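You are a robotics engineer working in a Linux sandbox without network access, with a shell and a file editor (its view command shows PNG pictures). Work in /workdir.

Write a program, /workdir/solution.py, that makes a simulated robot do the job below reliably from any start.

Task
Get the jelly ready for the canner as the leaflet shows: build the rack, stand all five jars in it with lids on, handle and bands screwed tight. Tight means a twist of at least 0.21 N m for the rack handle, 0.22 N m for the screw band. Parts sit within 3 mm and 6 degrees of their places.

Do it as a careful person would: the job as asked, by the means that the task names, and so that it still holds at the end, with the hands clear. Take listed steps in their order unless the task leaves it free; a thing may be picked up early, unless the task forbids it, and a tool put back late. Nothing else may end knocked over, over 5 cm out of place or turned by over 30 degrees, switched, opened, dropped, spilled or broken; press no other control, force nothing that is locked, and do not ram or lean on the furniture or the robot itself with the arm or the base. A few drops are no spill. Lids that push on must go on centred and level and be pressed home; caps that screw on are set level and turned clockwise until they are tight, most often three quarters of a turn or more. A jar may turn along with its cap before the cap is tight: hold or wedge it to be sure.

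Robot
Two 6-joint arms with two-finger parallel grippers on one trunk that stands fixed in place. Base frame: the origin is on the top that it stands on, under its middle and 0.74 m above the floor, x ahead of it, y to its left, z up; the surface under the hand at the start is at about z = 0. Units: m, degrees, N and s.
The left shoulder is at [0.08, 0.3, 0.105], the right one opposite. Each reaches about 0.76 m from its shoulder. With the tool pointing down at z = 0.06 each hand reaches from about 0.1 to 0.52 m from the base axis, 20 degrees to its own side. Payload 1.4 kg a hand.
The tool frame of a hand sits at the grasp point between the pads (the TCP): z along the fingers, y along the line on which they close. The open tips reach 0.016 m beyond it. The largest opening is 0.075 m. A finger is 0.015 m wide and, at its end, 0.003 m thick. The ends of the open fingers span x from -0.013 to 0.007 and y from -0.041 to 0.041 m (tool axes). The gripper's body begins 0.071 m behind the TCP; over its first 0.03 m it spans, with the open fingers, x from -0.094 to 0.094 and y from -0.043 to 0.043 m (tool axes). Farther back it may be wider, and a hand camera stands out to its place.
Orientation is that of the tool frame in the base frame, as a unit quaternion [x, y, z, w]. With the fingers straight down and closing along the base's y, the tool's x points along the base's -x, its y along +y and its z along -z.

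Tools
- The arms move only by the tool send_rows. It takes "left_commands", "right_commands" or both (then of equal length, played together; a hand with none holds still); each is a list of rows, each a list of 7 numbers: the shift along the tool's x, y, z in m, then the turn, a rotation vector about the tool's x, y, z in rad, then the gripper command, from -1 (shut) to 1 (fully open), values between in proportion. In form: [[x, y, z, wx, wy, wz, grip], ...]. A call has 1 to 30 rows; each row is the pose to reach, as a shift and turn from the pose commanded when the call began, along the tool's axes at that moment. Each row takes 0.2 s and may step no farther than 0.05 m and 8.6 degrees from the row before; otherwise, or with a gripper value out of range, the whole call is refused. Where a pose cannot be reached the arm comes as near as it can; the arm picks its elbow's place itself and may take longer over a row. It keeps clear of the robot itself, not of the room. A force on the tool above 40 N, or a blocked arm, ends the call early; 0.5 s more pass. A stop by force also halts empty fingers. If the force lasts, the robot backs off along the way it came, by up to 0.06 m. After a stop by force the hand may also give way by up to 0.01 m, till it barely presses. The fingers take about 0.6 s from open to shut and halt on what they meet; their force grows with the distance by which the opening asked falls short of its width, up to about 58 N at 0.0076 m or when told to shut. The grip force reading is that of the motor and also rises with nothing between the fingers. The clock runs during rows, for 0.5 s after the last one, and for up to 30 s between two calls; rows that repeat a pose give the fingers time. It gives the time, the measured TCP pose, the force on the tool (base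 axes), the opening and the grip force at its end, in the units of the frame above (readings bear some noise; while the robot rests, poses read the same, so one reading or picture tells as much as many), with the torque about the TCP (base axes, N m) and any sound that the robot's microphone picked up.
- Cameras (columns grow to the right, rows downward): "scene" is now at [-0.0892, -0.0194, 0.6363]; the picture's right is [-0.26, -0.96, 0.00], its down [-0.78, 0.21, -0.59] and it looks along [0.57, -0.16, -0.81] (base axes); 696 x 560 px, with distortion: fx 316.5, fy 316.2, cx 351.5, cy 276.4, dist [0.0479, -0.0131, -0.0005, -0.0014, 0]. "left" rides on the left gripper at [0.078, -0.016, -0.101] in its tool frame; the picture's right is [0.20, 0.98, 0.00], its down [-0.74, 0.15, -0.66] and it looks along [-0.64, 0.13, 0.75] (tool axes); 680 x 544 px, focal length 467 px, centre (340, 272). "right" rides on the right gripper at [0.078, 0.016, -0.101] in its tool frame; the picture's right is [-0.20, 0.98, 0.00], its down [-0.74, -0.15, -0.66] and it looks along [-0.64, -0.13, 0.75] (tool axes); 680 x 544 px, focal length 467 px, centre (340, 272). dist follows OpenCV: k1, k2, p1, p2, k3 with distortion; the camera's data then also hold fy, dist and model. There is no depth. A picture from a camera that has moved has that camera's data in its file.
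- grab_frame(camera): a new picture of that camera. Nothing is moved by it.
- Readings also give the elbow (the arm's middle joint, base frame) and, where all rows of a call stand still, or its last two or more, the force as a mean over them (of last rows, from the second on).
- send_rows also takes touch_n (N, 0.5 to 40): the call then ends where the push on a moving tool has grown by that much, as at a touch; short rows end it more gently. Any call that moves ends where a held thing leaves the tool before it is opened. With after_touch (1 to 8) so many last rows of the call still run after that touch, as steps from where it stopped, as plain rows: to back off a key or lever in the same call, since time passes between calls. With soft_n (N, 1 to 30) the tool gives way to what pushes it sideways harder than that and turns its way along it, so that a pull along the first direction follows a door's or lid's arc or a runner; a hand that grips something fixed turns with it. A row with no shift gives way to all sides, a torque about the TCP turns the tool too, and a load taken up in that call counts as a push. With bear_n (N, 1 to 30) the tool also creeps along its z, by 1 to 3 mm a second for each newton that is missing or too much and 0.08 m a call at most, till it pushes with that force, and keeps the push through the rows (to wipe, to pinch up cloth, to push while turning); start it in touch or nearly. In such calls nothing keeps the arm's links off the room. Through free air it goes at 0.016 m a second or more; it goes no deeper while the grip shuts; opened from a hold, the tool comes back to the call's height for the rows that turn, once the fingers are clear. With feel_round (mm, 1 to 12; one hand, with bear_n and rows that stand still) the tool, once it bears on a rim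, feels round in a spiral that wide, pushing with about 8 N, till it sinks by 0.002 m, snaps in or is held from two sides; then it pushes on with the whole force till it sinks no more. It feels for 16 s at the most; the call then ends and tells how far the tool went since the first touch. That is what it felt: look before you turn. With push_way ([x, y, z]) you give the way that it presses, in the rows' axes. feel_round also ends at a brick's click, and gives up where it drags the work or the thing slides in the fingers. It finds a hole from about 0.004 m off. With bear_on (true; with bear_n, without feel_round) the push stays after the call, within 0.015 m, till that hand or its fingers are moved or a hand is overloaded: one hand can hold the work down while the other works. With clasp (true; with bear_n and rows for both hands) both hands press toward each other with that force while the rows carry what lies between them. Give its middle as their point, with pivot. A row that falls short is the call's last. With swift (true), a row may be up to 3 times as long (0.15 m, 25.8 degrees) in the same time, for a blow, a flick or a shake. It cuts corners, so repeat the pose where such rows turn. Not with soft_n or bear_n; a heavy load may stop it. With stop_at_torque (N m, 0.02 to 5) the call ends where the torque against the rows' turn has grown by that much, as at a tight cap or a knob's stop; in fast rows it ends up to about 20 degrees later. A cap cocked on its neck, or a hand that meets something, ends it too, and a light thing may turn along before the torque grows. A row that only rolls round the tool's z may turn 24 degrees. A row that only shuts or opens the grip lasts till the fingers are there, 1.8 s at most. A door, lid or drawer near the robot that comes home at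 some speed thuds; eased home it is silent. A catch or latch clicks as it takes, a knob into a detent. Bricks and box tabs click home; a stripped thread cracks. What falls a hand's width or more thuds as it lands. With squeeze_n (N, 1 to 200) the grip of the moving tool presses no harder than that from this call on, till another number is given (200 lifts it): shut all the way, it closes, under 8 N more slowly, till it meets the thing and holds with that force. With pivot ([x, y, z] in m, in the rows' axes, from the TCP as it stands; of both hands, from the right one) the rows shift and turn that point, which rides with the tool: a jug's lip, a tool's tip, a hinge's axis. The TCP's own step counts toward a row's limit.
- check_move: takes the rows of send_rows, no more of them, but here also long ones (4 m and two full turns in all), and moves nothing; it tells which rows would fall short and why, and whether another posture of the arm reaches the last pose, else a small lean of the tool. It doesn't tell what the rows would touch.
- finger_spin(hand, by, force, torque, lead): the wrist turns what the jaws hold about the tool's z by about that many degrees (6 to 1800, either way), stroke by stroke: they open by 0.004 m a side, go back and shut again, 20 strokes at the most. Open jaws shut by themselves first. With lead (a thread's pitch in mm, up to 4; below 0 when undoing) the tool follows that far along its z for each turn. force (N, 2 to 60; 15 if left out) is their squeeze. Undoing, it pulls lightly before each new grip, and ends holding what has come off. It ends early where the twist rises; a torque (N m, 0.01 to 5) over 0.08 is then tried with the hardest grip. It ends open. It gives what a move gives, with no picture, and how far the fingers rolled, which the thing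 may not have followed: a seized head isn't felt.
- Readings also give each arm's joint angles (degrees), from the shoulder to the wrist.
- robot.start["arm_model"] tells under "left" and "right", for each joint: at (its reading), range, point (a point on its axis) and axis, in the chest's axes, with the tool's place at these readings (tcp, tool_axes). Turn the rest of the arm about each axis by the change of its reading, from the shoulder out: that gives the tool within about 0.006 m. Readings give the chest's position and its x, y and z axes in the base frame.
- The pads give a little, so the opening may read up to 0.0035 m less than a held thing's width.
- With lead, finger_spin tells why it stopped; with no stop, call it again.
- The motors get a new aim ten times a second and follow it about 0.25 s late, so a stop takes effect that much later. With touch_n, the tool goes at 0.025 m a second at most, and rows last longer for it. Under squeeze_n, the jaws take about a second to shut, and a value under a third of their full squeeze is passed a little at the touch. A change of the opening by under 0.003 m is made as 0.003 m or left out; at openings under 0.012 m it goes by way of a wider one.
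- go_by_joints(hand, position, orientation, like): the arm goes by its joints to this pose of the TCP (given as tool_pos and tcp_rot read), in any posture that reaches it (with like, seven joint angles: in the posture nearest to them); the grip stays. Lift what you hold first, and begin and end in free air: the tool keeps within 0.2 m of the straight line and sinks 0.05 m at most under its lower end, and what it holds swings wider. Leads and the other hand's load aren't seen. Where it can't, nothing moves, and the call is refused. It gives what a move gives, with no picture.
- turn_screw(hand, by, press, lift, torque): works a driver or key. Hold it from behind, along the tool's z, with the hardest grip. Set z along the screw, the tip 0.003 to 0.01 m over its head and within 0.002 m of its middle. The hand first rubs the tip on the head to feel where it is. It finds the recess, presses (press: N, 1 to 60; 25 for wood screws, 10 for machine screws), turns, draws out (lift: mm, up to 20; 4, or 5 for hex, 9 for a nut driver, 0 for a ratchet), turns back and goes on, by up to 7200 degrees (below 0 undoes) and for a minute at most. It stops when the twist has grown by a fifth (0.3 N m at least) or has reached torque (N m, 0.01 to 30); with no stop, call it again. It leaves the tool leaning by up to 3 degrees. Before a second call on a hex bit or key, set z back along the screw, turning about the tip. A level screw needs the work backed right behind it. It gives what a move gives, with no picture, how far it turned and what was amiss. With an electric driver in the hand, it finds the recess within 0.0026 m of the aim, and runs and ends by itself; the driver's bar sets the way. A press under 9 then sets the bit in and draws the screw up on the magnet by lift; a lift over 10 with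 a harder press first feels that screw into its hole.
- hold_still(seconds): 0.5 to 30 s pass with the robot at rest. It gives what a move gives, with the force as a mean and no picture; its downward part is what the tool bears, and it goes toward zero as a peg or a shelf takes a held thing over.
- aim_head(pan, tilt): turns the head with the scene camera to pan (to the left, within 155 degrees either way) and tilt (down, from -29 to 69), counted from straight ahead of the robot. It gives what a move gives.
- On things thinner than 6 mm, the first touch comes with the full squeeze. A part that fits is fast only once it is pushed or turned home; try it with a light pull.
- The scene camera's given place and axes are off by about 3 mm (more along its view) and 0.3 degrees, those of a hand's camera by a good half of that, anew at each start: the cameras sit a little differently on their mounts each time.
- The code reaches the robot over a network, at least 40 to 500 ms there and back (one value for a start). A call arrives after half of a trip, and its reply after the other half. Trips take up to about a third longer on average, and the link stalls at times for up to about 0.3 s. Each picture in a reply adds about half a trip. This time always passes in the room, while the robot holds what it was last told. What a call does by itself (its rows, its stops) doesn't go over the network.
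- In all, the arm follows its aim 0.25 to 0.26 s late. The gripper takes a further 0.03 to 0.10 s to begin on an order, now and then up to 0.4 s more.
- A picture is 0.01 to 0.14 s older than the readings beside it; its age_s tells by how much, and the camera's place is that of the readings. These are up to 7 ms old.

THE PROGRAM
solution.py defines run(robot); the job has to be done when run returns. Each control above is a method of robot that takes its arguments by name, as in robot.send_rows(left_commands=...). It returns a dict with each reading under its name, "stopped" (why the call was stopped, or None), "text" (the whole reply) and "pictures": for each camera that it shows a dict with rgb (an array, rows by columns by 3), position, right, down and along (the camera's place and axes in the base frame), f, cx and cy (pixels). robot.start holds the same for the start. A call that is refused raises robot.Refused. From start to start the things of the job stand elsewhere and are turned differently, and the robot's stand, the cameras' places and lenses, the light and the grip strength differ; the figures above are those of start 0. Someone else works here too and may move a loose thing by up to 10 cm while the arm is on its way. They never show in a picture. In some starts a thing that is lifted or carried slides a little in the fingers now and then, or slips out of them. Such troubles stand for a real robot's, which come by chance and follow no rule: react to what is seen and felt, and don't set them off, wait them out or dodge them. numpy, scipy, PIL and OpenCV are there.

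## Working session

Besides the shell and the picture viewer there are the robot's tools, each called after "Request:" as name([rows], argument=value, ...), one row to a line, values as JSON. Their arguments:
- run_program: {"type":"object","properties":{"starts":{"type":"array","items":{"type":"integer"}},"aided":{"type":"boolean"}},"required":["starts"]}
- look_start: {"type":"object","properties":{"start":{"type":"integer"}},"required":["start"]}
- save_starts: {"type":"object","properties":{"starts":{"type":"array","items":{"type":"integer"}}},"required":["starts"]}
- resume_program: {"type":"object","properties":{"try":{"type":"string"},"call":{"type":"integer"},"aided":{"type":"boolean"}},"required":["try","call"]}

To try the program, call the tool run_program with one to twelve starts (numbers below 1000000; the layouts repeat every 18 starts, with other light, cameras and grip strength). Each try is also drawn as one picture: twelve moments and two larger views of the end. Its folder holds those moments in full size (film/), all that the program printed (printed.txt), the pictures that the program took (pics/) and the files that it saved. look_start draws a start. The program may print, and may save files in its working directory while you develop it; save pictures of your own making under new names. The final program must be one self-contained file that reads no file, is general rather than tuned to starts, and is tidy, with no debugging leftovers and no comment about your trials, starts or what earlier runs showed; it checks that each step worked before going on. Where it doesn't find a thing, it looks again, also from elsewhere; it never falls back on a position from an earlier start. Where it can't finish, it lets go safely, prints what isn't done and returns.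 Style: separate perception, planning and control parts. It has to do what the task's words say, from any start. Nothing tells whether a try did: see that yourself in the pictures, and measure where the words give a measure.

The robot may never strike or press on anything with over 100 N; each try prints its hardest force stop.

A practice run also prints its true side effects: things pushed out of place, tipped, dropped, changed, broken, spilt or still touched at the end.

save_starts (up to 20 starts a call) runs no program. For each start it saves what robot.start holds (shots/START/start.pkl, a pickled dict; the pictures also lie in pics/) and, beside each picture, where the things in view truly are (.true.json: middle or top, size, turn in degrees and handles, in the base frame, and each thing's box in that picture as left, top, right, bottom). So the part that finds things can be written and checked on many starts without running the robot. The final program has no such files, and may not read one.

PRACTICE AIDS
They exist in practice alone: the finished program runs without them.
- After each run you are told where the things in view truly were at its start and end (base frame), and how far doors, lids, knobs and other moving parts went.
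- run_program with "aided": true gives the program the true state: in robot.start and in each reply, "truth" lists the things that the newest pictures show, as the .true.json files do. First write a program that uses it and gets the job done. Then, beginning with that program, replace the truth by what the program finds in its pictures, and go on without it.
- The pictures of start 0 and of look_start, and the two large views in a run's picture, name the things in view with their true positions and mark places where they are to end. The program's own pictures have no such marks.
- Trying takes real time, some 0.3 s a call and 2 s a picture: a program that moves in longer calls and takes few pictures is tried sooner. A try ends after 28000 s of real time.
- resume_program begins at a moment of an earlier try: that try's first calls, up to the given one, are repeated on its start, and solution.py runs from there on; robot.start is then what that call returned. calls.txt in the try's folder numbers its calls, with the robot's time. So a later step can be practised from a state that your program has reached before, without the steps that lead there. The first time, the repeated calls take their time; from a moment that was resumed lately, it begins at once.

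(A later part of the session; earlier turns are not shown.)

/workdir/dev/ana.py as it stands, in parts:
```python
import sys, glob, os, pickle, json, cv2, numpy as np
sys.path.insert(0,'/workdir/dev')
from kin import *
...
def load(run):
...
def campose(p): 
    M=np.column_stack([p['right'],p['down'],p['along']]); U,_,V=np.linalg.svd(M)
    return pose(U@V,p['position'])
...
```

Request:
run_program(starts=[0,1,2,3,4,5,6,7,8], aided=true)

```text
start 0: the program ran to its end; ended at 17 s after 11 calls; force stops 0; side effects: none; picture: runs/007_start0/film.png
truly, at the start (base frame, m): canning rack plate middle [0.323, -0.193, 0.026], turned 8.0 degrees; rack spacer middle [0.484, -0.102, 0.013], turned -142.0 degrees; jar divider middle [0.406, -0.475, 0.015], turned -90.0 degrees; small jelly jar middle [0.472, 0.203, 0.039], turned -90.0 degrees; flat jar lid middle [0.397, 0.027, 0.019], turned -90.0 degrees; small jelly jar middle [0.472, 0.115, 0.039], turned -90.0 degrees; flat jar lid middle [0.322, 0.203, 0.019], turned -90.0 degrees; small jelly jar middle [0.495, 0.01, 0.039], turned 158.0 degrees; flat jar lid middle [0.322, 0.115, 0.019], turned -90.0 degrees; small jelly jar middle [0.397, 0.203, 0.039], turned -90.0 degrees; flat jar lid middle [0.322, 0.027, 0.019], turned -90.0 degrees; small jelly jar middle [0.397, 0.115, 0.039], turned -90.0 degrees; flat jar lid middle [0.247, 0.203, 0.019], turned -90.0 degrees; screw band middle [0.141, 0.092, 0.007], turned 70.0 degrees; screw band middle [0.147, 0.004, 0.007], turned -56.0 degrees; screw band middle [0.254, -0.546, 0.015], turned 3.0 degrees
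truly, at the end (base frame, m): canning rack plate middle [0.323, -0.193, 0.026], turned 8.0 degrees; rack spacer middle [0.484, -0.102, 0.013], turned -142.0 degrees; jar divider middle [0.406, -0.475, 0.015], turned -90.0 degrees; small jelly jar middle [0.472, 0.203, 0.039], turned -90.0 degrees; flat jar lid middle [0.397, 0.027, 0.019], turned -90.0 degrees; small jelly jar middle [0.472, 0.115, 0.039], turned -90.0 degrees; flat jar lid middle [0.322, 0.203, 0.019], turned -90.0 degrees; small jelly jar middle [0.495, 0.01, 0.039], turned 158.0 degrees; flat jar lid middle [0.322, 0.115, 0.019], turned -90.0 degrees; small jelly jar middle [0.397, 0.203, 0.039], turned -90.0 degrees; flat jar lid middle [0.322, 0.027, 0.019], turned -90.0 degrees; small jelly jar middle [0.397, 0.115, 0.039], turned -90.0 degrees; flat jar lid middle [0.247, 0.203, 0.019], turned -90.0 degrees; rack handle middle [0.421, -0.6, 0.021], turned 9.0 degrees; screw band middle [0.141, 0.092, 0.007], turned 70.0 degrees; screw band middle [0.147, 0.004, 0.007], turned -56.0 degrees

start 1: the program ran to its end; ended at 15 s after 11 calls; force stops 0; side effects: none; picture: runs/007_start1/film.png
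truly, at the start (base frame, m): canning rack plate middle [0.372, 0.178, 0.026], turned -161.0 degrees; rack spacer middle [0.378, 0.031, 0.009], turned -1.0 degrees; jar divider middle [0.406, -0.125, 0.015], turned -90.0 degrees; small jelly jar middle [0.505, 0.567, 0.039], turned 130.0 degrees; flat jar lid middle [0.397, 0.377, 0.019], turned -90.0 degrees; small jelly jar middle [0.486, 0.477, 0.039], turned 59.0 degrees; flat jar lid middle [0.322, 0.553, 0.019], turned -90.0 degrees; small jelly jar middle [0.472, 0.377, 0.039], turned -90.0 degrees; flat jar lid middle [0.322, 0.465, 0.019], turned -90.0 degrees; small jelly jar middle [0.397, 0.553, 0.039], turned -90.0 degrees; flat jar lid middle [0.322, 0.377, 0.019], turned -90.0 degrees; small jelly jar middle [0.397, 0.465, 0.039], turned -90.0 degrees; flat jar lid middle [0.247, 0.553, 0.019], turned -90.0 degrees; rack handle middle [0.433, -0.268, 0.016], turned -108.0 degrees; screw band middle [0.25, 0.431, 0.015], turned 164.0 degrees; screw band middle [0.254, 0.352, 0.015], turned -176.0 degrees
truly, at the end (base frame, m): canning rack plate middle [0.372, 0.178, 0.026], turned -161.0 degrees; rack spacer middle [0.378, 0.031, 0.009], turned -1.0 degrees; jar divider middle [0.406, -0.125, 0.015], turned -90.0 degrees; small jelly jar middle [0.505, 0.567, 0.039], turned 130.0 degrees; flat jar lid middle [0.397, 0.377, 0.019], turned -90.0 degrees; small jelly jar middle [0.486, 0.477, 0.039], turned 59.0 degrees; small jelly jar middle [0.472, 0.377, 0.039], turned -90.0 degrees; flat jar lid middle [0.322, 0.465, 0.019], turned -90.0 degrees; small jelly jar middle [0.397, 0.553, 0.039], turned -90.0 degrees; flat jar lid middle [0.322, 0.377, 0.019], turned -90.0 degrees; small jelly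 jar middle [0.397, 0.465, 0.039], turned -90.0 degrees; flat jar lid middle [0.247, 0.553, 0.019], turned -90.0 degrees; rack handle middle [0.433, -0.268, 0.016], turned -108.0 degrees; screw band middle [0.25, 0.431, 0.015], turned 164.0 degrees; screw band middle [0.254, 0.352, 0.015], turned -176.0 degrees; screw band middle [0.129, -0.191, 0.007], turned -146.0 degrees

start 2: the program ran to its end; ended at 15 s after 11 calls; force stops 0; side effects: none; picture: runs/007_start2/film.png
truly, at the start (base frame, m): canning rack plate middle [0.345, -0.128, 0.026], turned -2.0 degrees; rack spacer middle [0.394, -0.289, 0.021], turned 89.0 degrees; jar divider middle [0.396, -0.416, 0.015], turned -90.0 degrees; small jelly jar middle [0.472, 0.253, 0.039], turned -90.0 degrees; flat jar lid middle [0.397, 0.077, 0.019], turned -90.0 degrees; small jelly jar middle [0.472, 0.165, 0.039], turned -90.0 degrees; flat jar lid middle [0.322, 0.253, 0.019], turned -90.0 degrees; small jelly jar middle [0.472, 0.077, 0.039], turned -90.0 degrees; flat jar lid middle [0.322, 0.165, 0.019], turned -90.0 degrees; small jelly jar middle [0.397, 0.253, 0.039], turned -90.0 degrees; flat jar lid middle [0.322, 0.077, 0.019], turned -90.0 degrees; small jelly jar middle [0.397, 0.165, 0.039], turned -90.0 degrees; flat jar lid middle [0.247, 0.253, 0.019], turned -90.0 degrees; rack handle middle [0.476, -0.528, 0.064], turned -90.0 degrees; screw band middle [0.199, 0.17, 0.012], turned 175.0 degrees; screw band middle [0.15, 0.085, 0.007], turned -103.0 degrees
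truly, at the end (base frame, m): canning rack plate middle [0.345, -0.128, 0.026], turned -2.0 degrees; rack spacer middle [0.394, -0.289, 0.021], turned 89.0 degrees; jar divider middle [0.396, -0.416, 0.015], turned -90.0 degrees; small jelly jar middle [0.472, 0.253, 0.039], turned -90.0 degrees; flat jar lid middle [0.397, 0.077, 0.019], turned -90.0 degrees; small jelly jar middle [0.472, 0.165, 0.039], turned -90.0 degrees; flat jar lid middle [0.322, 0.253, 0.019], turned -90.0 degrees; small jelly jar middle [0.472, 0.077, 0.039], turned -90.0 degrees; flat jar lid middle [0.322, 0.165, 0.019], turned -90.0 degrees; small jelly jar middle [0.397, 0.253, 0.039], turned -90.0 degrees; flat jar lid middle [0.322, 0.077, 0.019], turned -90.0 degrees; small jelly jar middle [0.397, 0.165, 0.039], turned -90.0 degrees; flat jar lid middle [0.247, 0.253, 0.019], turned -90.0 degrees; rack handle middle [0.476, -0.528, 0.064], turned -90.0 degrees; screw band middle [0.199, 0.17, 0.012], turned 175.0 degrees; screw band middle [0.15, 0.085, 0.007], turned -103.0 degrees

start 3: the program ran to its end; ended at 12 s after 11 calls; force stops 0; side effects: none; picture: runs/007_start3/film.png
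truly, at the start (base frame, m): canning rack plate middle [0.369, 0.19, 0.026], turned -97.0 degrees; rack spacer middle [0.398, 0.04, 0.009], turned 7.0 degrees; jar divider middle [0.406, -0.125, 0.015], turned -90.0 degrees; small jelly jar middle [0.504, 0.559, 0.039], turned 153.0 degrees; flat jar lid middle [0.397, 0.377, 0.019], turned -90.0 degrees; small jelly jar middle [0.491, 0.462, 0.039], turned 77.0 degrees; flat jar lid middle [0.322, 0.553, 0.019], turned -90.0 degrees; small jelly jar middle [0.472, 0.377, 0.039], turned -90.0 degrees; flat jar lid middle [0.322, 0.465, 0.019], turned -90.0 degrees; small jelly jar middle [0.397, 0.553, 0.039], turned -90.0 degrees; flat jar lid middle [0.322, 0.377, 0.019], turned -90.0 degrees; small jelly jar middle [0.397, 0.465, 0.039], turned -90.0 degrees; flat jar lid middle [0.247, 0.553, 0.019], turned -90.0 degrees; rack handle middle [0.486, -0.237, 0.064], turned -90.0 degrees; screw band middle [0.047, 0.472, 0.007], turned 93.0 degrees; screw band middle [0.173, 0.366, 0.007], turned 87.0 degrees
truly, at the end (base frame, m): canning rack plate middle [0.369, 0.19, 0.026], turned -97.0 degrees; rack spacer middle [0.398, 0.04, 0.009], turned 7.0 degrees; jar divider middle [0.406, -0.125, 0.015], turned -90.0 degrees; small jelly jar middle [0.504, 0.559, 0.039], turned 153.0 degrees; flat jar lid middle [0.397, 0.377, 0.019], turned -90.0 degrees; small jelly jar middle [0.491, 0.462, 0.039], turned 77.0 degrees; small jelly jar middle [0.472, 0.377, 0.039], turned -90.0 degrees; flat jar lid middle [0.322, 0.465, 0.019], turned -90.0 degrees; flat jar lid middle [0.322, 0.377, 0.019], turned -90.0 degrees; small jelly jar middle [0.397, 0.465, 0.039], turned -90.0 degrees; flat jar lid middle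 [0.247, 0.553, 0.019], turned -90.0 degrees; rack handle middle [0.486, -0.237, 0.064], turned -90.0 degrees; screw band middle [0.047, 0.472, 0.007], turned 93.0 degrees; screw band middle [0.173, 0.366, 0.007], turned 87.0 degrees; screw band middle [0.122, -0.08, 0.007], turned 160.0 degrees; screw band middle [0.157, 0.003, 0.007], turned -106.0 degrees

start 4: the program ran to its end; ended at 12 s after 11 calls; force stops 0; side effects: none; picture: runs/007_start4/film.png
truly, at the start (base frame, m): canning rack plate middle [0.356, -0.132, 0.026], turned -90.0 degrees; rack spacer middle [0.498, -0.215, 0.013], turned -44.0 degrees; jar divider middle [0.406, -0.425, 0.015], turned -90.0 degrees; small jelly jar middle [0.497, 0.236, 0.039], turned 167.0 degrees; flat jar lid middle [0.404, 0.059, 0.019], turned -88.0 degrees; small jelly jar middle [0.494, 0.114, 0.039], turned -90.0 degrees; flat jar lid middle [0.324, 0.232, 0.019], turned -88.0 degrees; small jelly jar middle [0.487, 0.036, 0.039], turned 109.0 degrees; flat jar lid middle [0.326, 0.144, 0.019], turned -88.0 degrees; small jelly jar middle [0.399, 0.235, 0.039], turned -88.0 degrees; flat jar lid middle [0.329, 0.056, 0.019], turned -88.0 degrees; small jelly jar middle [0.417, 0.132, 0.039], turned 177.0 degrees; flat jar lid middle [0.249, 0.23, 0.019], turned -88.0 degrees; screw band middle [0.094, 0.027, 0.007], turned -166.0 degrees; screw band middle [0.064, 0.156, 0.007], turned 142.0 degrees; screw band middle [0.254, -0.302, 0.015], turned -34.0 degrees
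truly, at the end (base frame, m): canning rack plate middle [0.356, -0.132, 0.026], turned -90.0 degrees; rack spacer middle [0.498, -0.215, 0.013], turned -44.0 degrees; jar divider middle [0.406, -0.425, 0.015], turned -90.0 degrees; small jelly jar middle [0.497, 0.236, 0.039], turned 167.0 degrees; flat jar lid middle [0.404, 0.059, 0.019], turned -88.0 degrees; small jelly jar middle [0.494, 0.114, 0.039], turned -90.0 degrees; flat jar lid middle [0.324, 0.232, 0.019], turned -88.0 degrees; small jelly jar middle [0.487, 0.036, 0.039], turned 109.0 degrees; flat jar lid middle [0.326, 0.144, 0.019], turned -88.0 degrees; small jelly jar middle [0.399, 0.235, 0.039], turned -88.0 degrees; flat jar lid middle [0.329, 0.056, 0.019], turned -88.0 degrees; small jelly jar middle [0.417, 0.132, 0.039], turned 177.0 degrees; flat jar lid middle [0.249, 0.23, 0.019], turned -88.0 degrees; rack handle middle [0.408, -0.551, 0.021], turned 3.0 degrees; screw band middle [0.094, 0.027, 0.007], turned -166.0 degrees; screw band middle [0.064, 0.156, 0.007], turned 142.0 degrees

start 5: the program ran to its end; ended at 14 s after 11 calls; force stops 0; side effects: none; picture: runs/007_start5/film.png
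truly, at the start (base frame, m): canning rack plate middle [0.358, 0.164, 0.026], turned -84.0 degrees; rack spacer middle [0.502, 0.064, 0.013], turned 107.0 degrees; jar divider middle [0.406, -0.125, 0.015], turned -90.0 degrees; small jelly jar middle [0.509, 0.556, 0.039], turned -12.0 degrees; flat jar lid middle [0.397, 0.377, 0.019], turned -90.0 degrees; small jelly jar middle [0.486, 0.449, 0.039], turned -169.0 degrees; flat jar lid middle [0.322, 0.553, 0.019], turned -90.0 degrees; small jelly jar middle [0.493, 0.348, 0.039], turned -43.0 degrees; flat jar lid middle [0.322, 0.465, 0.019], turned -90.0 degrees; small jelly jar middle [0.397, 0.553, 0.039], turned -90.0 degrees; flat jar lid middle [0.322, 0.377, 0.019], turned -90.0 degrees; small jelly jar middle [0.389, 0.438, 0.039], turned 179.0 degrees; flat jar lid middle [0.247, 0.553, 0.019], turned -90.0 degrees; rack handle middle [0.335, -0.258, 0.016], turned -133.0 degrees; screw band middle [0.061, 0.549, 0.007], turned 25.0 degrees; screw band middle [0.238, 0.333, 0.015], turned 34.0 degrees
truly, at the end (base frame, m): canning rack plate middle [0.358, 0.164, 0.026], turned -84.0 degrees; rack spacer middle [0.502, 0.064, 0.013], turned 107.0 degrees; jar divider middle [0.406, -0.125, 0.015], turned -90.0 degrees; small jelly jar middle [0.509, 0.556, 0.039], turned -12.0 degrees; flat jar lid middle [0.397, 0.377, 0.019], turned -90.0 degrees; small jelly jar middle [0.486, 0.449, 0.039], turned -169.0 degrees; flat jar lid middle [0.322, 0.553, 0.019], turned -90.0 degrees; small jelly jar middle [0.493, 0.348, 0.039], turned -43.0 degrees; flat jar lid middle [0.322, 0.465, 0.019], turned -90.0 degrees; small jelly jar middle [0.397, 0.553, 0.039], turned -90.0 degrees; flat jar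 lid middle [0.322, 0.377, 0.019], turned -90.0 degrees; small jelly jar middle [0.389, 0.438, 0.039], turned 179.0 degrees; flat jar lid middle [0.247, 0.553, 0.019], turned -90.0 degrees; rack handle middle [0.335, -0.258, 0.016], turned -133.0 degrees; screw band middle [0.238, 0.333, 0.015], turned 34.0 degrees; screw band middle [0.231, -0.142, 0.015], turned -172.0 degrees

start 6: the program ran to its end; ended at 12 s after 11 calls; force stops 0; side effects: none; picture: runs/007_start6/film.png
truly, at the start (base frame, m): canning rack plate middle [0.385, -0.144, 0.026], turned 3.0 degrees; rack spacer middle [0.365, -0.265, 0.009], turned 2.0 degrees; jar divider middle [0.406, -0.425, 0.015], turned -90.0 degrees; small jelly jar middle [0.506, 0.262, 0.039], turned -103.0 degrees; flat jar lid middle [0.397, 0.077, 0.019], turned -90.0 degrees; small jelly jar middle [0.523, 0.179, 0.036], turned 20.0 degrees; flat jar lid middle [0.322, 0.253, 0.019], turned -90.0 degrees; small jelly jar middle [0.484, 0.038, 0.039], turned -143.0 degrees; flat jar lid middle [0.322, 0.165, 0.019], turned -90.0 degrees; small jelly jar middle [0.388, 0.252, 0.039], turned -164.0 degrees; flat jar lid middle [0.322, 0.077, 0.019], turned -90.0 degrees; small jelly jar middle [0.435, 0.145, 0.039], turned -89.0 degrees; flat jar lid middle [0.247, 0.253, 0.019], turned -90.0 degrees; rack handle middle [0.474, -0.557, 0.021], turned 179.0 degrees; screw band middle [0.256, 0.087, 0.015], turned -7.0 degrees; screw band middle [0.137, 0.122, 0.007], turned 86.0 degrees
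truly, at the end (base frame, m): canning rack plate middle [0.385, -0.144, 0.026], turned 3.0 degrees; rack spacer middle [0.365, -0.265, 0.009], turned 2.0 degrees; jar divider middle [0.406, -0.425, 0.015], turned -90.0 degrees; small jelly jar middle [0.506, 0.262, 0.039], turned -103.0 degrees; flat jar lid middle [0.397, 0.077, 0.019], turned -90.0 degrees; small jelly jar middle [0.523, 0.179, 0.036], turned 20.0 degrees; flat jar lid middle [0.322, 0.253, 0.019], turned -90.0 degrees; small jelly jar middle [0.484, 0.038, 0.039], turned -143.0 degrees; flat jar lid middle [0.322, 0.165, 0.019], turned -90.0 degrees; small jelly jar middle [0.388, 0.252, 0.039], turned -164.0 degrees; flat jar lid middle [0.322, 0.077, 0.019], turned -90.0 degrees; small jelly jar middle [0.435, 0.145, 0.039], turned -89.0 degrees; flat jar lid middle [0.247, 0.253, 0.019], turned -90.0 degrees; rack handle middle [0.474, -0.557, 0.021], turned 179.0 degrees; screw band middle [0.256, 0.087, 0.015], turned -7.0 degrees; screw band middle [0.137, 0.122, 0.007], turned 86.0 degrees

start 7: the program ran to its end; ended at 13 s after 11 calls; force stops 0; side effects: none; picture: runs/007_start7/film.png
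truly, at the start (base frame, m): canning rack plate middle [0.303, -0.18, 0.026], turned 105.0 degrees; rack spacer middle [0.5, -0.215, 0.013], turned -22.0 degrees; jar divider middle [0.406, -0.475, 0.015], turned -90.0 degrees; small jelly jar middle [0.472, 0.203, 0.039], turned -90.0 degrees; flat jar lid middle [0.397, 0.027, 0.019], turned -90.0 degrees; small jelly jar middle [0.524, 0.118, 0.036], turned -106.0 degrees; flat jar lid middle [0.322, 0.203, 0.019], turned -90.0 degrees; small jelly jar middle [0.484, -0.074, 0.031], turned 70.0 degrees; flat jar lid middle [0.322, 0.115, 0.019], turned -90.0 degrees; small jelly jar middle [0.397, 0.203, 0.039], turned -90.0 degrees; flat jar lid middle [0.322, 0.027, 0.019], turned -90.0 degrees; small jelly jar middle [0.397, 0.115, 0.039], turned -90.0 degrees; flat jar lid middle [0.247, 0.203, 0.019], turned -90.0 degrees; screw band middle [0.149, 0.153, 0.007], turned -24.0 degrees; screw band middle [0.205, 0.024, 0.013], turned -78.0 degrees; screw band middle [0.145, -0.412, 0.007], turned 9.0 degrees
truly, at the end (base frame, m): canning rack plate middle [0.303, -0.18, 0.026], turned 105.0 degrees; rack spacer middle [0.5, -0.215, 0.013], turned -22.0 degrees; jar divider middle [0.406, -0.475, 0.015], turned -90.0 degrees; small jelly jar middle [0.472, 0.203, 0.039], turned -90.0 degrees; flat jar lid middle [0.397, 0.027, 0.019], turned -90.0 degrees; small jelly jar middle [0.524, 0.118, 0.036], turned -106.0 degrees; flat jar lid middle [0.322, 0.203, 0.019], turned -90.0 degrees; small jelly jar middle [0.484, -0.074, 0.031], turned 70.0 degrees; flat jar lid middle [0.322, 0.115, 0.019], turned -90.0 degrees; small jelly jar middle [0.397, 0.203, 0.039], turned -90.0 degrees; flat jar lid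 middle [0.322, 0.027, 0.019], turned -90.0 degrees; small jelly jar middle [0.397, 0.115, 0.039], turned -90.0 degrees; flat jar lid middle [0.247, 0.203, 0.019], turned -90.0 degrees; rack handle middle [0.486, -0.587, 0.064], turned -90.0 degrees; screw band middle [0.149, 0.153, 0.007], turned -24.0 degrees; screw band middle [0.205, 0.024, 0.013], turned -78.0 degrees

start 8: the program ran to its end; ended at 13 s after 11 calls; force stops 0; side effects: none; picture: runs/007_start8/film.png
truly, at the start (base frame, m): canning rack plate middle [0.345, 0.257, 0.026], turned -93.0 degrees; rack spacer middle [0.504, 0.241, 0.013], turned -130.0 degrees; jar divider middle [0.393, 0.016, 0.015], turned -100.0 degrees; small jelly jar middle [0.472, 0.653, 0.039], turned -90.0 degrees; flat jar lid middle [0.397, 0.477, 0.019], turned -90.0 degrees; small jelly jar middle [0.472, 0.565, 0.039], turned -90.0 degrees; flat jar lid middle [0.322, 0.653, 0.019], turned -90.0 degrees; small jelly jar middle [0.497, 0.396, 0.031], turned -101.0 degrees; flat jar lid middle [0.322, 0.565, 0.019], turned -90.0 degrees; small jelly jar middle [0.397, 0.653, 0.039], turned -90.0 degrees; flat jar lid middle [0.322, 0.477, 0.019], turned -90.0 degrees; small jelly jar middle [0.397, 0.565, 0.039], turned -90.0 degrees; flat jar lid middle [0.247, 0.653, 0.019], turned -90.0 degrees; rack handle middle [0.495, -0.14, 0.064], turned -87.0 degrees; screw band middle [0.13, 0.478, 0.007], turned -138.0 degrees; screw band middle [0.236, 0.441, 0.015], turned -131.0 degrees
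truly, at the end (base frame, m): canning rack plate middle [0.345, 0.257, 0.026], turned -93.0 degrees; rack spacer middle [0.504, 0.241, 0.013], turned -130.0 degrees; jar divider middle [0.393, 0.016, 0.015], turned -100.0 degrees; small jelly jar middle [0.472, 0.653, 0.039], turned -90.0 degrees; flat jar lid middle [0.397, 0.477, 0.019], turned -90.0 degrees; small jelly jar middle [0.472, 0.565, 0.039], turned -90.0 degrees; flat jar lid middle [0.322, 0.653, 0.019], turned -90.0 degrees; small jelly jar middle [0.497, 0.396, 0.031], turned -101.0 degrees; flat jar lid middle [0.322, 0.565, 0.019], turned -90.0 degrees; small jelly jar middle [0.397, 0.653, 0.039], turned -90.0 degrees; flat jar lid middle [0.322, 0.477, 0.019], turned -90.0 degrees; small jelly jar middle [0.397, 0.565, 0.039], turned -90.0 degrees; flat jar lid middle [0.247, 0.653, 0.019], turned -90.0 degrees; rack handle middle [0.495, -0.14, 0.064], turned -87.0 degrees; screw band middle [0.13, 0.478, 0.007], turned -138.0 degrees; screw band middle [0.236, 0.441, 0.015], turned -131.0 degrees
```

Request:
run_program(starts=[9,10,11,12,13,14,15,16,17], aided=true)

```text
start 9: the program ran to its end; ended at 15 s after 11 calls; force stops 0; side effects: none; picture: runs/008_start9/film.png
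truly, at the start (base frame, m): canning rack plate middle [0.303, -0.149, 0.026], turned -80.0 degrees; rack spacer middle [0.456, -0.262, 0.009], turned -5.0 degrees; jar divider middle [0.406, -0.425, 0.015], turned -90.0 degrees; small jelly jar middle [0.469, 0.273, 0.039], turned -79.0 degrees; flat jar lid middle [0.397, 0.077, 0.019], turned -90.0 degrees; small jelly jar middle [0.526, 0.159, 0.036], turned -31.0 degrees; flat jar lid middle [0.322, 0.253, 0.019], turned -90.0 degrees; small jelly jar middle [0.474, -0.036, 0.031], turned 99.0 degrees; flat jar lid middle [0.322, 0.165, 0.019], turned -90.0 degrees; small jelly jar middle [0.397, 0.253, 0.039], turned -90.0 degrees; flat jar lid middle [0.322, 0.077, 0.019], turned -90.0 degrees; small jelly jar middle [0.397, 0.165, 0.039], turned -90.0 degrees; flat jar lid middle [0.247, 0.253, 0.019], turned -90.0 degrees; rack handle middle [0.332, -0.557, 0.018], turned -153.0 degrees; screw band middle [0.103, 0.109, 0.007], turned -139.0 degrees; screw band middle [0.203, 0.034, 0.011], turned -82.0 degrees
truly, at the end (base frame, m): canning rack plate middle [0.303, -0.149, 0.026], turned -80.0 degrees; rack spacer middle [0.456, -0.262, 0.009], turned -5.0 degrees; jar divider middle [0.406, -0.425, 0.015], turned -90.0 degrees; small jelly jar middle [0.469, 0.273, 0.039], turned -79.0 degrees; flat jar lid middle [0.397, 0.077, 0.019], turned -90.0 degrees; small jelly jar middle [0.526, 0.159, 0.036], turned -31.0 degrees; flat jar lid middle [0.322, 0.253, 0.019], turned -90.0 degrees; small jelly jar middle [0.474, -0.036, 0.031], turned 99.0 degrees; flat jar lid middle [0.322, 0.165, 0.019], turned -90.0 degrees; small jelly jar middle [0.397, 0.253, 0.039], turned -90.0 degrees; flat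 jar lid middle [0.322, 0.077, 0.019], turned -90.0 degrees; small jelly jar middle [0.397, 0.165, 0.039], turned -90.0 degrees; flat jar lid middle [0.247, 0.253, 0.019], turned -90.0 degrees; rack handle middle [0.332, -0.557, 0.018], turned -153.0 degrees; screw band middle [0.103, 0.109, 0.007], turned -139.0 degrees; screw band middle [0.203, 0.034, 0.011], turned -82.0 degrees

start 10: the program ran to its end; ended at 13 s after 11 calls; force stops 0; side effects: none; picture: runs/008_start10/film.png
truly, at the start (base frame, m): canning rack plate middle [0.382, -0.161, 0.026], turned -93.0 degrees; rack spacer middle [0.439, -0.304, 0.013], turned 128.0 degrees; jar divider middle [0.406, -0.475, 0.015], turned -90.0 degrees; small jelly jar middle [0.472, 0.203, 0.039], turned -90.0 degrees; flat jar lid middle [0.397, 0.027, 0.019], turned -90.0 degrees; small jelly jar middle [0.488, 0.087, 0.039], turned -66.0 degrees; flat jar lid middle [0.322, 0.203, 0.019], turned -90.0 degrees; small jelly jar middle [0.488, -0.004, 0.039], turned -159.0 degrees; flat jar lid middle [0.322, 0.115, 0.019], turned -90.0 degrees; small jelly jar middle [0.397, 0.203, 0.039], turned -90.0 degrees; flat jar lid middle [0.322, 0.027, 0.019], turned -90.0 degrees; small jelly jar middle [0.397, 0.115, 0.039], turned -90.0 degrees; flat jar lid middle [0.247, 0.203, 0.019], turned -90.0 degrees; rack handle middle [0.39, -0.629, 0.013], turned -91.0 degrees; screw band middle [0.045, 0.137, 0.007], turned 159.0 degrees; screw band middle [0.123, 0.035, 0.007], turned 126.0 degrees
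truly, at the end (base frame, m): canning rack plate middle [0.382, -0.161, 0.026], turned -93.0 degrees; rack spacer middle [0.439, -0.304, 0.013], turned 128.0 degrees; jar divider middle [0.406, -0.475, 0.015], turned -90.0 degrees; small jelly jar middle [0.472, 0.203, 0.039], turned -90.0 degrees; flat jar lid middle [0.397, 0.027, 0.019], turned -90.0 degrees; small jelly jar middle [0.488, 0.087, 0.039], turned -66.0 degrees; flat jar lid middle [0.322, 0.203, 0.019], turned -90.0 degrees; small jelly jar middle [0.488, -0.004, 0.039], turned -159.0 degrees; flat jar lid middle [0.322, 0.115, 0.019], turned -90.0 degrees; small jelly jar middle [0.397, 0.203, 0.039], turned -90.0 degrees; flat jar lid middle [0.322, 0.027, 0.019], turned -90.0 degrees; small jelly jar middle [0.397, 0.115, 0.039], turned -90.0 degrees; flat jar lid middle [0.247, 0.203, 0.019], turned -90.0 degrees; rack handle middle [0.39, -0.629, 0.013], turned -91.0 degrees; screw band middle [0.045, 0.137, 0.007], turned 159.0 degrees; screw band middle [0.123, 0.035, 0.007], turned 126.0 degrees

start 11: the program ran to its end; ended at 13 s after 11 calls; force stops 0; side effects: none; picture: runs/008_start11/film.png
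truly, at the start (base frame, m): canning rack plate middle [0.347, -0.164, 0.026], turned -94.0 degrees; rack spacer middle [0.471, -0.304, 0.013], turned -176.0 degrees; jar divider middle [0.406, -0.475, 0.015], turned -90.0 degrees; small jelly jar middle [0.472, 0.203, 0.039], turned -90.0 degrees; flat jar lid middle [0.397, 0.027, 0.019], turned -90.0 degrees; small jelly jar middle [0.505, 0.107, 0.039], turned -84.0 degrees; flat jar lid middle [0.322, 0.203, 0.019], turned -90.0 degrees; small jelly jar middle [0.502, 0.017, 0.039], turned 89.0 degrees; flat jar lid middle [0.322, 0.115, 0.019], turned -90.0 degrees; small jelly jar middle [0.397, 0.203, 0.039], turned -90.0 degrees; flat jar lid middle [0.322, 0.027, 0.019], turned -90.0 degrees; small jelly jar middle [0.397, 0.115, 0.039], turned -90.0 degrees; flat jar lid middle [0.247, 0.203, 0.019], turned -90.0 degrees; rack handle middle [0.42, -0.627, 0.013], turned -103.0 degrees; screw band middle [0.122, 0.028, 0.007], turned -136.0 degrees; screw band middle [0.252, 0.132, 0.015], turned 130.0 degrees
truly, at the end (base frame, m): canning rack plate middle [0.347, -0.164, 0.026], turned -94.0 degrees; rack spacer middle [0.471, -0.304, 0.013], turned -176.0 degrees; jar divider middle [0.406, -0.475, 0.015], turned -90.0 degrees; small jelly jar middle [0.472, 0.203, 0.039], turned -90.0 degrees; flat jar lid middle [0.397, 0.027, 0.019], turned -90.0 degrees; small jelly jar middle [0.505, 0.107, 0.039], turned -84.0 degrees; flat jar lid middle [0.322, 0.203, 0.019], turned -90.0 degrees; small jelly jar middle [0.502, 0.017, 0.039], turned 89.0 degrees; flat jar lid middle [0.322, 0.115, 0.019], turned -90.0 degrees; small jelly jar middle [0.397, 0.203, 0.039], turned -90.0 degrees; flat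 jar lid middle [0.322, 0.027, 0.019], turned -90.0 degrees; small jelly jar middle [0.397, 0.115, 0.039], turned -90.0 degrees; flat jar lid middle [0.247, 0.203, 0.019], turned -90.0 degrees; rack handle middle [0.42, -0.627, 0.013], turned -103.0 degrees; screw band middle [0.122, 0.028, 0.007], turned -136.0 degrees; screw band middle [0.252, 0.132, 0.015], turned 130.0 degrees

start 12: the program ran to its end; ended at 18 s after 11 calls; force stops 0; side effects: none; picture: runs/008_start12/film.png
truly, at the start (base frame, m): canning rack plate middle [0.3, 0.02, 0.026], turned -90.0 degrees; rack spacer middle [0.452, 0.012, 0.013], turned 37.0 degrees; jar divider middle [0.356, -0.275, 0.015], turned -90.0 degrees; small jelly jar middle [0.422, 0.403, 0.039], turned -90.0 degrees; flat jar lid middle [0.347, 0.227, 0.019], turned -90.0 degrees; small jelly jar middle [0.422, 0.315, 0.039], turned -90.0 degrees; flat jar lid middle [0.272, 0.403, 0.019], turned -90.0 degrees; small jelly jar middle [0.435, 0.201, 0.039], turned -62.0 degrees; flat jar lid middle [0.272, 0.315, 0.019], turned -90.0 degrees; small jelly jar middle [0.347, 0.403, 0.039], turned -90.0 degrees; flat jar lid middle [0.272, 0.227, 0.019], turned -90.0 degrees; small jelly jar middle [0.347, 0.315, 0.039], turned -90.0 degrees; rack handle middle [0.421, -0.41, 0.018], turned -83.0 degrees; screw band middle [0.153, 0.278, 0.013], turned -61.0 degrees; screw band middle [0.182, 0.195, 0.015], turned 57.0 degrees; screw band middle [0.102, -0.154, 0.007], turned -113.0 degrees
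truly, at the end (base frame, m): canning rack plate middle [0.3, 0.02, 0.026], turned -90.0 degrees; rack spacer middle [0.452, 0.012, 0.013], turned 37.0 degrees; jar divider middle [0.356, -0.275, 0.015], turned -90.0 degrees; small jelly jar middle [0.422, 0.403, 0.039], turned -90.0 degrees; flat jar lid middle [0.347, 0.227, 0.019], turned -90.0 degrees; small jelly jar middle [0.422, 0.315, 0.039], turned -90.0 degrees; flat jar lid middle [0.272, 0.403, 0.019], turned -90.0 degrees; small jelly jar middle [0.435, 0.201, 0.039], turned -62.0 degrees; flat jar lid middle [0.272, 0.315, 0.019], turned -90.0 degrees; small jelly jar middle [0.347, 0.403, 0.039], turned -90.0 degrees; flat jar lid middle [0.272, 0.227, 0.019], turned -90.0 degrees; small jelly jar middle [0.347, 0.315, 0.039], turned -90.0 degrees; flat jar lid middle [0.197, 0.403, 0.019], turned -90.0 degrees; rack handle middle [0.421, -0.41, 0.018], turned -83.0 degrees; screw band middle [0.153, 0.278, 0.013], turned -61.0 degrees; screw band middle [0.182, 0.195, 0.015], turned 57.0 degrees

start 13: the program ran to its end; ended at 13 s after 11 calls; force stops 0; side effects: none; picture: runs/008_start13/film.png
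truly, at the start (base frame, m): canning rack plate middle [0.35, -0.13, 0.026], turned -90.0 degrees; rack spacer middle [0.493, -0.05, 0.013], turned 115.0 degrees; jar divider middle [0.406, -0.425, 0.015], turned -90.0 degrees; small jelly jar middle [0.523, 0.265, 0.037], turned -10.0 degrees; flat jar lid middle [0.397, 0.077, 0.019], turned -90.0 degrees; small jelly jar middle [0.472, 0.165, 0.039], turned -90.0 degrees; flat jar lid middle [0.322, 0.253, 0.019], turned -90.0 degrees; small jelly jar middle [0.466, 0.033, 0.039], turned -5.0 degrees; flat jar lid middle [0.322, 0.165, 0.019], turned -90.0 degrees; small jelly jar middle [0.389, 0.237, 0.039], turned 161.0 degrees; flat jar lid middle [0.322, 0.077, 0.019], turned -90.0 degrees; small jelly jar middle [0.397, 0.165, 0.039], turned -90.0 degrees; flat jar lid middle [0.247, 0.253, 0.019], turned -90.0 degrees; screw band middle [0.146, 0.02, 0.007], turned -145.0 degrees; screw band middle [0.164, 0.219, 0.007], turned -147.0 degrees; screw band middle [0.247, -0.337, 0.015], turned -90.0 degrees
truly, at the end (base frame, m): canning rack plate middle [0.35, -0.13, 0.026], turned -90.0 degrees; rack spacer middle [0.493, -0.05, 0.013], turned 115.0 degrees; jar divider middle [0.406, -0.425, 0.015], turned -90.0 degrees; small jelly jar middle [0.523, 0.265, 0.037], turned -10.0 degrees; flat jar lid middle [0.397, 0.077, 0.019], turned -90.0 degrees; small jelly jar middle [0.472, 0.165, 0.039], turned -90.0 degrees; flat jar lid middle [0.322, 0.253, 0.019], turned -90.0 degrees; small jelly jar middle [0.466, 0.033, 0.039], turned -5.0 degrees; flat jar lid middle [0.322, 0.165, 0.019], turned -90.0 degrees; small jelly jar middle [0.389, 0.237, 0.039], turned 161.0 degrees; flat jar lid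 middle [0.322, 0.077, 0.019], turned -90.0 degrees; small jelly jar middle [0.397, 0.165, 0.039], turned -90.0 degrees; flat jar lid middle [0.247, 0.253, 0.019], turned -90.0 degrees; rack handle middle [0.399, -0.548, 0.021], turned 17.0 degrees; screw band middle [0.146, 0.02, 0.007], turned -145.0 degrees; screw band middle [0.164, 0.219, 0.007], turned -147.0 degrees

start 14: the program ran to its end; ended at 14 s after 11 calls; force stops 0; side effects: none; picture: runs/008_start14/film.png
truly, at the start (base frame, m): canning rack plate middle [0.353, -0.119, 0.026], turned 178.0 degrees; rack spacer middle [0.398, -0.267, 0.013], turned -32.0 degrees; jar divider middle [0.406, -0.425, 0.015], turned -90.0 degrees; small jelly jar middle [0.526, 0.253, 0.036], turned 93.0 degrees; flat jar lid middle [0.397, 0.077, 0.019], turned -90.0 degrees; small jelly jar middle [0.489, 0.167, 0.039], turned -60.0 degrees; flat jar lid middle [0.322, 0.253, 0.019], turned -90.0 degrees; small jelly jar middle [0.485, 0.061, 0.039], turned -144.0 degrees; flat jar lid middle [0.322, 0.165, 0.019], turned -90.0 degrees; small jelly jar middle [0.383, 0.242, 0.039], turned -92.0 degrees; flat jar lid middle [0.322, 0.077, 0.019], turned -90.0 degrees; small jelly jar middle [0.397, 0.165, 0.039], turned -90.0 degrees; flat jar lid middle [0.247, 0.253, 0.019], turned -90.0 degrees; rack handle middle [0.486, -0.537, 0.064], turned -90.0 degrees; screw band middle [0.087, 0.143, 0.007], turned 47.0 degrees; screw band middle [0.2, 0.1, 0.013], turned -127.0 degrees
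truly, at the end (base frame, m): canning rack plate middle [0.353, -0.119, 0.026], turned 178.0 degrees; rack spacer middle [0.398, -0.267, 0.013], turned -32.0 degrees; jar divider middle [0.406, -0.425, 0.015], turned -90.0 degrees; small jelly jar middle [0.526, 0.253, 0.036], turned 93.0 degrees; flat jar lid middle [0.397, 0.077, 0.019], turned -90.0 degrees; small jelly jar middle [0.489, 0.167, 0.039], turned -60.0 degrees; flat jar lid middle [0.322, 0.253, 0.019], turned -90.0 degrees; small jelly jar middle [0.485, 0.061, 0.039], turned -144.0 degrees; flat jar lid middle [0.322, 0.165, 0.019], turned -90.0 degrees; small jelly jar middle [0.383, 0.242, 0.039], turned -92.0 degrees; flat jar lid middle [0.322, 0.077, 0.019], turned -90.0 degrees; small jelly jar middle [0.397, 0.165, 0.039], turned -90.0 degrees; flat jar lid middle [0.247, 0.253, 0.019], turned -90.0 degrees; rack handle middle [0.486, -0.537, 0.064], turned -90.0 degrees; screw band middle [0.087, 0.143, 0.007], turned 47.0 degrees; screw band middle [0.2, 0.1, 0.013], turned -127.0 degrees

start 15: the program ran to its end; ended at 13 s after 11 calls; force stops 0; side effects: none; picture: runs/008_start15/film.png
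truly, at the start (base frame, m): canning rack plate middle [0.322, 0.055, 0.026], turned -107.0 degrees; rack spacer middle [0.496, 0.069, 0.013], turned -45.0 degrees; jar divider middle [0.406, -0.225, 0.015], turned -90.0 degrees; small jelly jar middle [0.493, 0.461, 0.039], turned -79.0 degrees; flat jar lid middle [0.399, 0.279, 0.019], turned -90.0 degrees; small jelly jar middle [0.492, 0.356, 0.039], turned -69.0 degrees; flat jar lid middle [0.324, 0.454, 0.019], turned -90.0 degrees; small jelly jar middle [0.474, 0.279, 0.039], turned -90.0 degrees; flat jar lid middle [0.324, 0.366, 0.019], turned -90.0 degrees; small jelly jar middle [0.399, 0.455, 0.039], turned -90.0 degrees; flat jar lid middle [0.324, 0.278, 0.019], turned -90.0 degrees; small jelly jar middle [0.399, 0.367, 0.039], turned -90.0 degrees; flat jar lid middle [0.249, 0.454, 0.019], turned -90.0 degrees; rack handle middle [0.486, -0.337, 0.064], turned -90.0 degrees; screw band middle [0.202, 0.374, 0.013], turned -79.0 degrees; screw band middle [0.216, 0.236, 0.012], turned -133.0 degrees
truly, at the end (base frame, m): canning rack plate middle [0.322, 0.055, 0.026], turned -107.0 degrees; rack spacer middle [0.496, 0.069, 0.013], turned -45.0 degrees; jar divider middle [0.406, -0.225, 0.015], turned -90.0 degrees; small jelly jar middle [0.493, 0.461, 0.039], turned -79.0 degrees; flat jar lid middle [0.399, 0.279, 0.019], turned -90.0 degrees; small jelly jar middle [0.492, 0.356, 0.039], turned -69.0 degrees; flat jar lid middle [0.324, 0.454, 0.019], turned -90.0 degrees; small jelly jar middle [0.474, 0.279, 0.039], turned -90.0 degrees; flat jar lid middle [0.324, 0.366, 0.019], turned -90.0 degrees; small jelly jar middle [0.399, 0.455, 0.039], turned -90.0 degrees; flat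 jar lid middle [0.324, 0.278, 0.019], turned -90.0 degrees; small jelly jar middle [0.399, 0.367, 0.039], turned -90.0 degrees; flat jar lid middle [0.249, 0.454, 0.019], turned -90.0 degrees; rack handle middle [0.486, -0.337, 0.064], turned -90.0 degrees; screw band middle [0.202, 0.374, 0.013], turned -79.0 degrees; screw band middle [0.216, 0.236, 0.012], turned -133.0 degrees

start 16: the program ran to its end; ended at 12 s after 11 calls; force stops 0; side effects: none; picture: runs/008_start16/film.png
truly, at the start (base frame, m): canning rack plate middle [0.35, 0.17, 0.026], turned -90.0 degrees; rack spacer middle [0.301, 0.026, 0.013], turned -109.0 degrees; jar divider middle [0.406, -0.125, 0.015], turned -90.0 degrees; small jelly jar middle [0.472, 0.553, 0.039], turned -90.0 degrees; flat jar lid middle [0.397, 0.377, 0.019], turned -90.0 degrees; small jelly jar middle [0.472, 0.465, 0.039], turned -90.0 degrees; flat jar lid middle [0.322, 0.553, 0.019], turned -90.0 degrees; small jelly jar middle [0.499, 0.087, 0.031], turned 178.0 degrees; flat jar lid middle [0.322, 0.465, 0.019], turned -90.0 degrees; small jelly jar middle [0.397, 0.553, 0.039], turned -90.0 degrees; flat jar lid middle [0.322, 0.377, 0.019], turned -90.0 degrees; small jelly jar middle [0.397, 0.465, 0.039], turned -90.0 degrees; flat jar lid middle [0.247, 0.553, 0.019], turned -90.0 degrees; rack handle middle [0.357, -0.264, 0.016], turned -64.0 degrees; screw band middle [0.132, 0.484, 0.007], turned 119.0 degrees; screw band middle [0.237, 0.418, 0.015], turned 106.0 degrees
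truly, at the end (base frame, m): canning rack plate middle [0.35, 0.17, 0.026], turned -90.0 degrees; rack spacer middle [0.301, 0.026, 0.013], turned -109.0 degrees; jar divider middle [0.406, -0.125, 0.015], turned -90.0 degrees; small jelly jar middle [0.472, 0.553, 0.039], turned -90.0 degrees; flat jar lid middle [0.397, 0.377, 0.019], turned -90.0 degrees; small jelly jar middle [0.472, 0.465, 0.039], turned -90.0 degrees; flat jar lid middle [0.322, 0.553, 0.019], turned -90.0 degrees; small jelly jar middle [0.499, 0.087, 0.031], turned 178.0 degrees; flat jar lid middle [0.322, 0.465, 0.019], turned -90.0 degrees; small jelly jar middle [0.397, 0.553, 0.039], turned -90.0 degrees; flat jar lid middle [0.322, 0.377, 0.019], turned -90.0 degrees; small jelly jar middle [0.397, 0.465, 0.039], turned -90.0 degrees; flat jar lid middle [0.247, 0.553, 0.019], turned -90.0 degrees; rack handle middle [0.357, -0.264, 0.016], turned -64.0 degrees; screw band middle [0.132, 0.484, 0.007], turned 119.0 degrees; screw band middle [0.237, 0.418, 0.015], turned 106.0 degrees

start 17: the program ran to its end; ended at 13 s after 11 calls; force stops 0; side effects: none; picture: runs/008_start17/film.png
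truly, at the start (base frame, m): canning rack plate middle [0.35, -0.13, 0.026], turned -90.0 degrees; rack spacer middle [0.496, -0.211, 0.013], turned -93.0 degrees; jar divider middle [0.391, -0.404, 0.015], turned -49.0 degrees; small jelly jar middle [0.472, 0.253, 0.039], turned -90.0 degrees; flat jar lid middle [0.397, 0.077, 0.019], turned -90.0 degrees; small jelly jar middle [0.472, 0.165, 0.039], turned -90.0 degrees; flat jar lid middle [0.322, 0.253, 0.019], turned -90.0 degrees; small jelly jar middle [0.472, 0.077, 0.039], turned -90.0 degrees; flat jar lid middle [0.322, 0.165, 0.019], turned -90.0 degrees; small jelly jar middle [0.397, 0.253, 0.039], turned -90.0 degrees; flat jar lid middle [0.322, 0.077, 0.019], turned -90.0 degrees; small jelly jar middle [0.397, 0.165, 0.039], turned -90.0 degrees; flat jar lid middle [0.247, 0.253, 0.019], turned -90.0 degrees; rack handle middle [0.637, -0.484, 0.013], turned -65.0 degrees; screw band middle [0.191, 0.169, 0.011], turned -36.0 degrees; screw band middle [0.222, 0.026, 0.012], turned 133.0 degrees
truly, at the end (base frame, m): canning rack plate middle [0.35, -0.13, 0.026], turned -90.0 degrees; rack spacer middle [0.496, -0.211, 0.013], turned -93.0 degrees; jar divider middle [0.391, -0.404, 0.015], turned -49.0 degrees; small jelly jar middle [0.472, 0.253, 0.039], turned -90.0 degrees; flat jar lid middle [0.397, 0.077, 0.019], turned -90.0 degrees; small jelly jar middle [0.472, 0.165, 0.039], turned -90.0 degrees; flat jar lid middle [0.322, 0.253, 0.019], turned -90.0 degrees; small jelly jar middle [0.472, 0.077, 0.039], turned -90.0 degrees; flat jar lid middle [0.322, 0.165, 0.019], turned -90.0 degrees; small jelly jar middle [0.397, 0.253, 0.039], turned -90.0 degrees; flat jar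 lid middle [0.322, 0.077, 0.019], turned -90.0 degrees; small jelly jar middle [0.397, 0.165, 0.039], turned -90.0 degrees; flat jar lid middle [0.247, 0.253, 0.019], turned -90.0 degrees; rack handle middle [0.637, -0.484, 0.013], turned -65.0 degrees; screw band middle [0.191, 0.169, 0.011], turned -36.0 degrees; screw band middle [0.222, 0.026, 0.012], turned 133.0 degrees
```

```bash
cd /workdir; python3 - <<'EOF'
import sys; sys.path.insert(0,'/workdir/dev')
from ana import *
# top-down rectified views of the parked scene pictures
def rect(e,z=0.01,res=.0025):
    p=e['p']; C=campose(p); xs=np.arange(.72,-.08,-res); ys=np.arange(.8,-.8,-res)
    P=np.stack(np.meshgrid(xs,ys,indexing='ij'),-1).reshape(-1,2); P=np.c_[P,np.full(len(P),z)]
    X=(P-C[:3,3])@C[:3,:3]; uv=cv2.projectPoints(X,np.zeros(3),np.zeros(3),np.array([[p['f'],0,p['cx']-.5],[0,p['fy'],p['cy']-.5],[0,0,1]]),np.array(p['dist']))[0].reshape(len(xs),len(ys),2).astype(np.float32)
    return cv2.remap(cv2.imread(e['file']),uv[...,0],uv[...,1],cv2.INTER_CUBIC)
ims=[];lay={}
for s in range(18):
    log,pics=load(('007' if s<9 else '008')+f'_start{s}'+('/' if False else '')) if False else load(f"00{7 if s<9 else 8}_start{s}")
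    im=rect(pics[1]); cv2.putText(im,str(s),(5,22),0,.8,(0,255,255),2); ims.append(im)
    seen={}
    for e in log:
        for t in e.get('truth',[]): seen[(t['name'],tuple(t['centre']))]=t
    lay[s]=list(seen.values())
    print(s,'bands',[t['centre'][:2]+[t['tilt']] for t in lay[s] if 'band' in t['name']],'handle',[(t['centre'],t['tilt']) for t in lay[s] if 'handle' in t['name']])
pickle.dump(lay,open('/workdir/tmp/layouts.pkl','wb'))
cv2.imwrite('/workdir/tmp/a.png',np.vstack([np.hstack(ims[i:i+3]) for i in range(0,18,3)]))
EOF
```

```text
0 bands [[0.141, 0.092, 0], [0.147, 0.004, 0], [0.254, -0.546, 0], [0.135, -0.462, 0], [0.22, -0.441, 0]] handle [([0.421, -0.6, 0.021], 86)]
1 bands [[0.25, 0.431, 0], [0.254, 0.352, 0], [0.129, -0.191, 0]] handle [([0.433, -0.268, 0.016], 91)]
2 bands [[0.199, 0.17, 13], [0.15, 0.085, 0]] handle [([0.476, -0.528, 0.064], 0)]
3 bands [[0.047, 0.472, 0], [0.173, 0.366, 0], [0.122, -0.08, 0], [0.157, 0.003, 0], [0.167, -0.197, 0]] handle [([0.486, -0.237, 0.064], 0)]
4 bands [[0.094, 0.027, 0], [0.064, 0.156, 0], [0.254, -0.302, 0]] handle [([0.408, -0.551, 0.021], 86)]
5 bands [[0.061, 0.549, 0], [0.238, 0.333, 0], [0.231, -0.142, 0]] handle [([0.335, -0.258, 0.016], 91)]
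6 bands [[0.256, 0.087, 0], [0.137, 0.122, 0]] handle [([0.474, -0.557, 0.021], 86)]
7 bands [[0.149, 0.153, 0], [0.205, 0.024, 17], [0.145, -0.412, 0]] handle [([0.486, -0.587, 0.064], 0)]
8 bands [[0.13, 0.478, 0], [0.236, 0.441, 0], [0.229, 0.086, 0]] handle [([0.495, -0.14, 0.064], 0)]
9 bands [[0.103, 0.109, 0], [0.203, 0.034, 11], [0.247, -0.337, 0]] handle [([0.332, -0.557, 0.018], 80)]
10 bands [[0.045, 0.137, 0], [0.123, 0.035, 0], [0.223, -0.359, 0]] handle [([0.39, -0.629, 0.013], 85)]
11 bands [[0.122, 0.028, 0], [0.252, 0.132, 0], [0.244, -0.359, 0]] handle [([0.42, -0.627, 0.013], 86)]
12 bands [[0.153, 0.278, 15], [0.182, 0.195, 0], [0.102, -0.154, 0]] handle [([0.421, -0.41, 0.018], 81)]
13 bands [[0.146, 0.02, 0], [0.164, 0.219, 0], [0.247, -0.337, 0]] handle [([0.399, -0.548, 0.021], 86)]
14 bands [[0.087, 0.143, 0], [0.2, 0.1, 14]] handle [([0.486, -0.537, 0.064], 0)]
15 bands [[0.202, 0.374, 14], [0.216, 0.236, 12]] handle [([0.486, -0.337, 0.064], 0)]
16 bands [[0.132, 0.484, 0], [0.237, 0.418, 0], [0.153, -0.017, 0]] handle [([0.357, -0.264, 0.016], 91)]
17 bands [[0.191, 0.169, 11], [0.222, 0.026, 12], [0.189, -0.445, 10]] handle [([0.637, -0.484, 0.013], 85)]
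```

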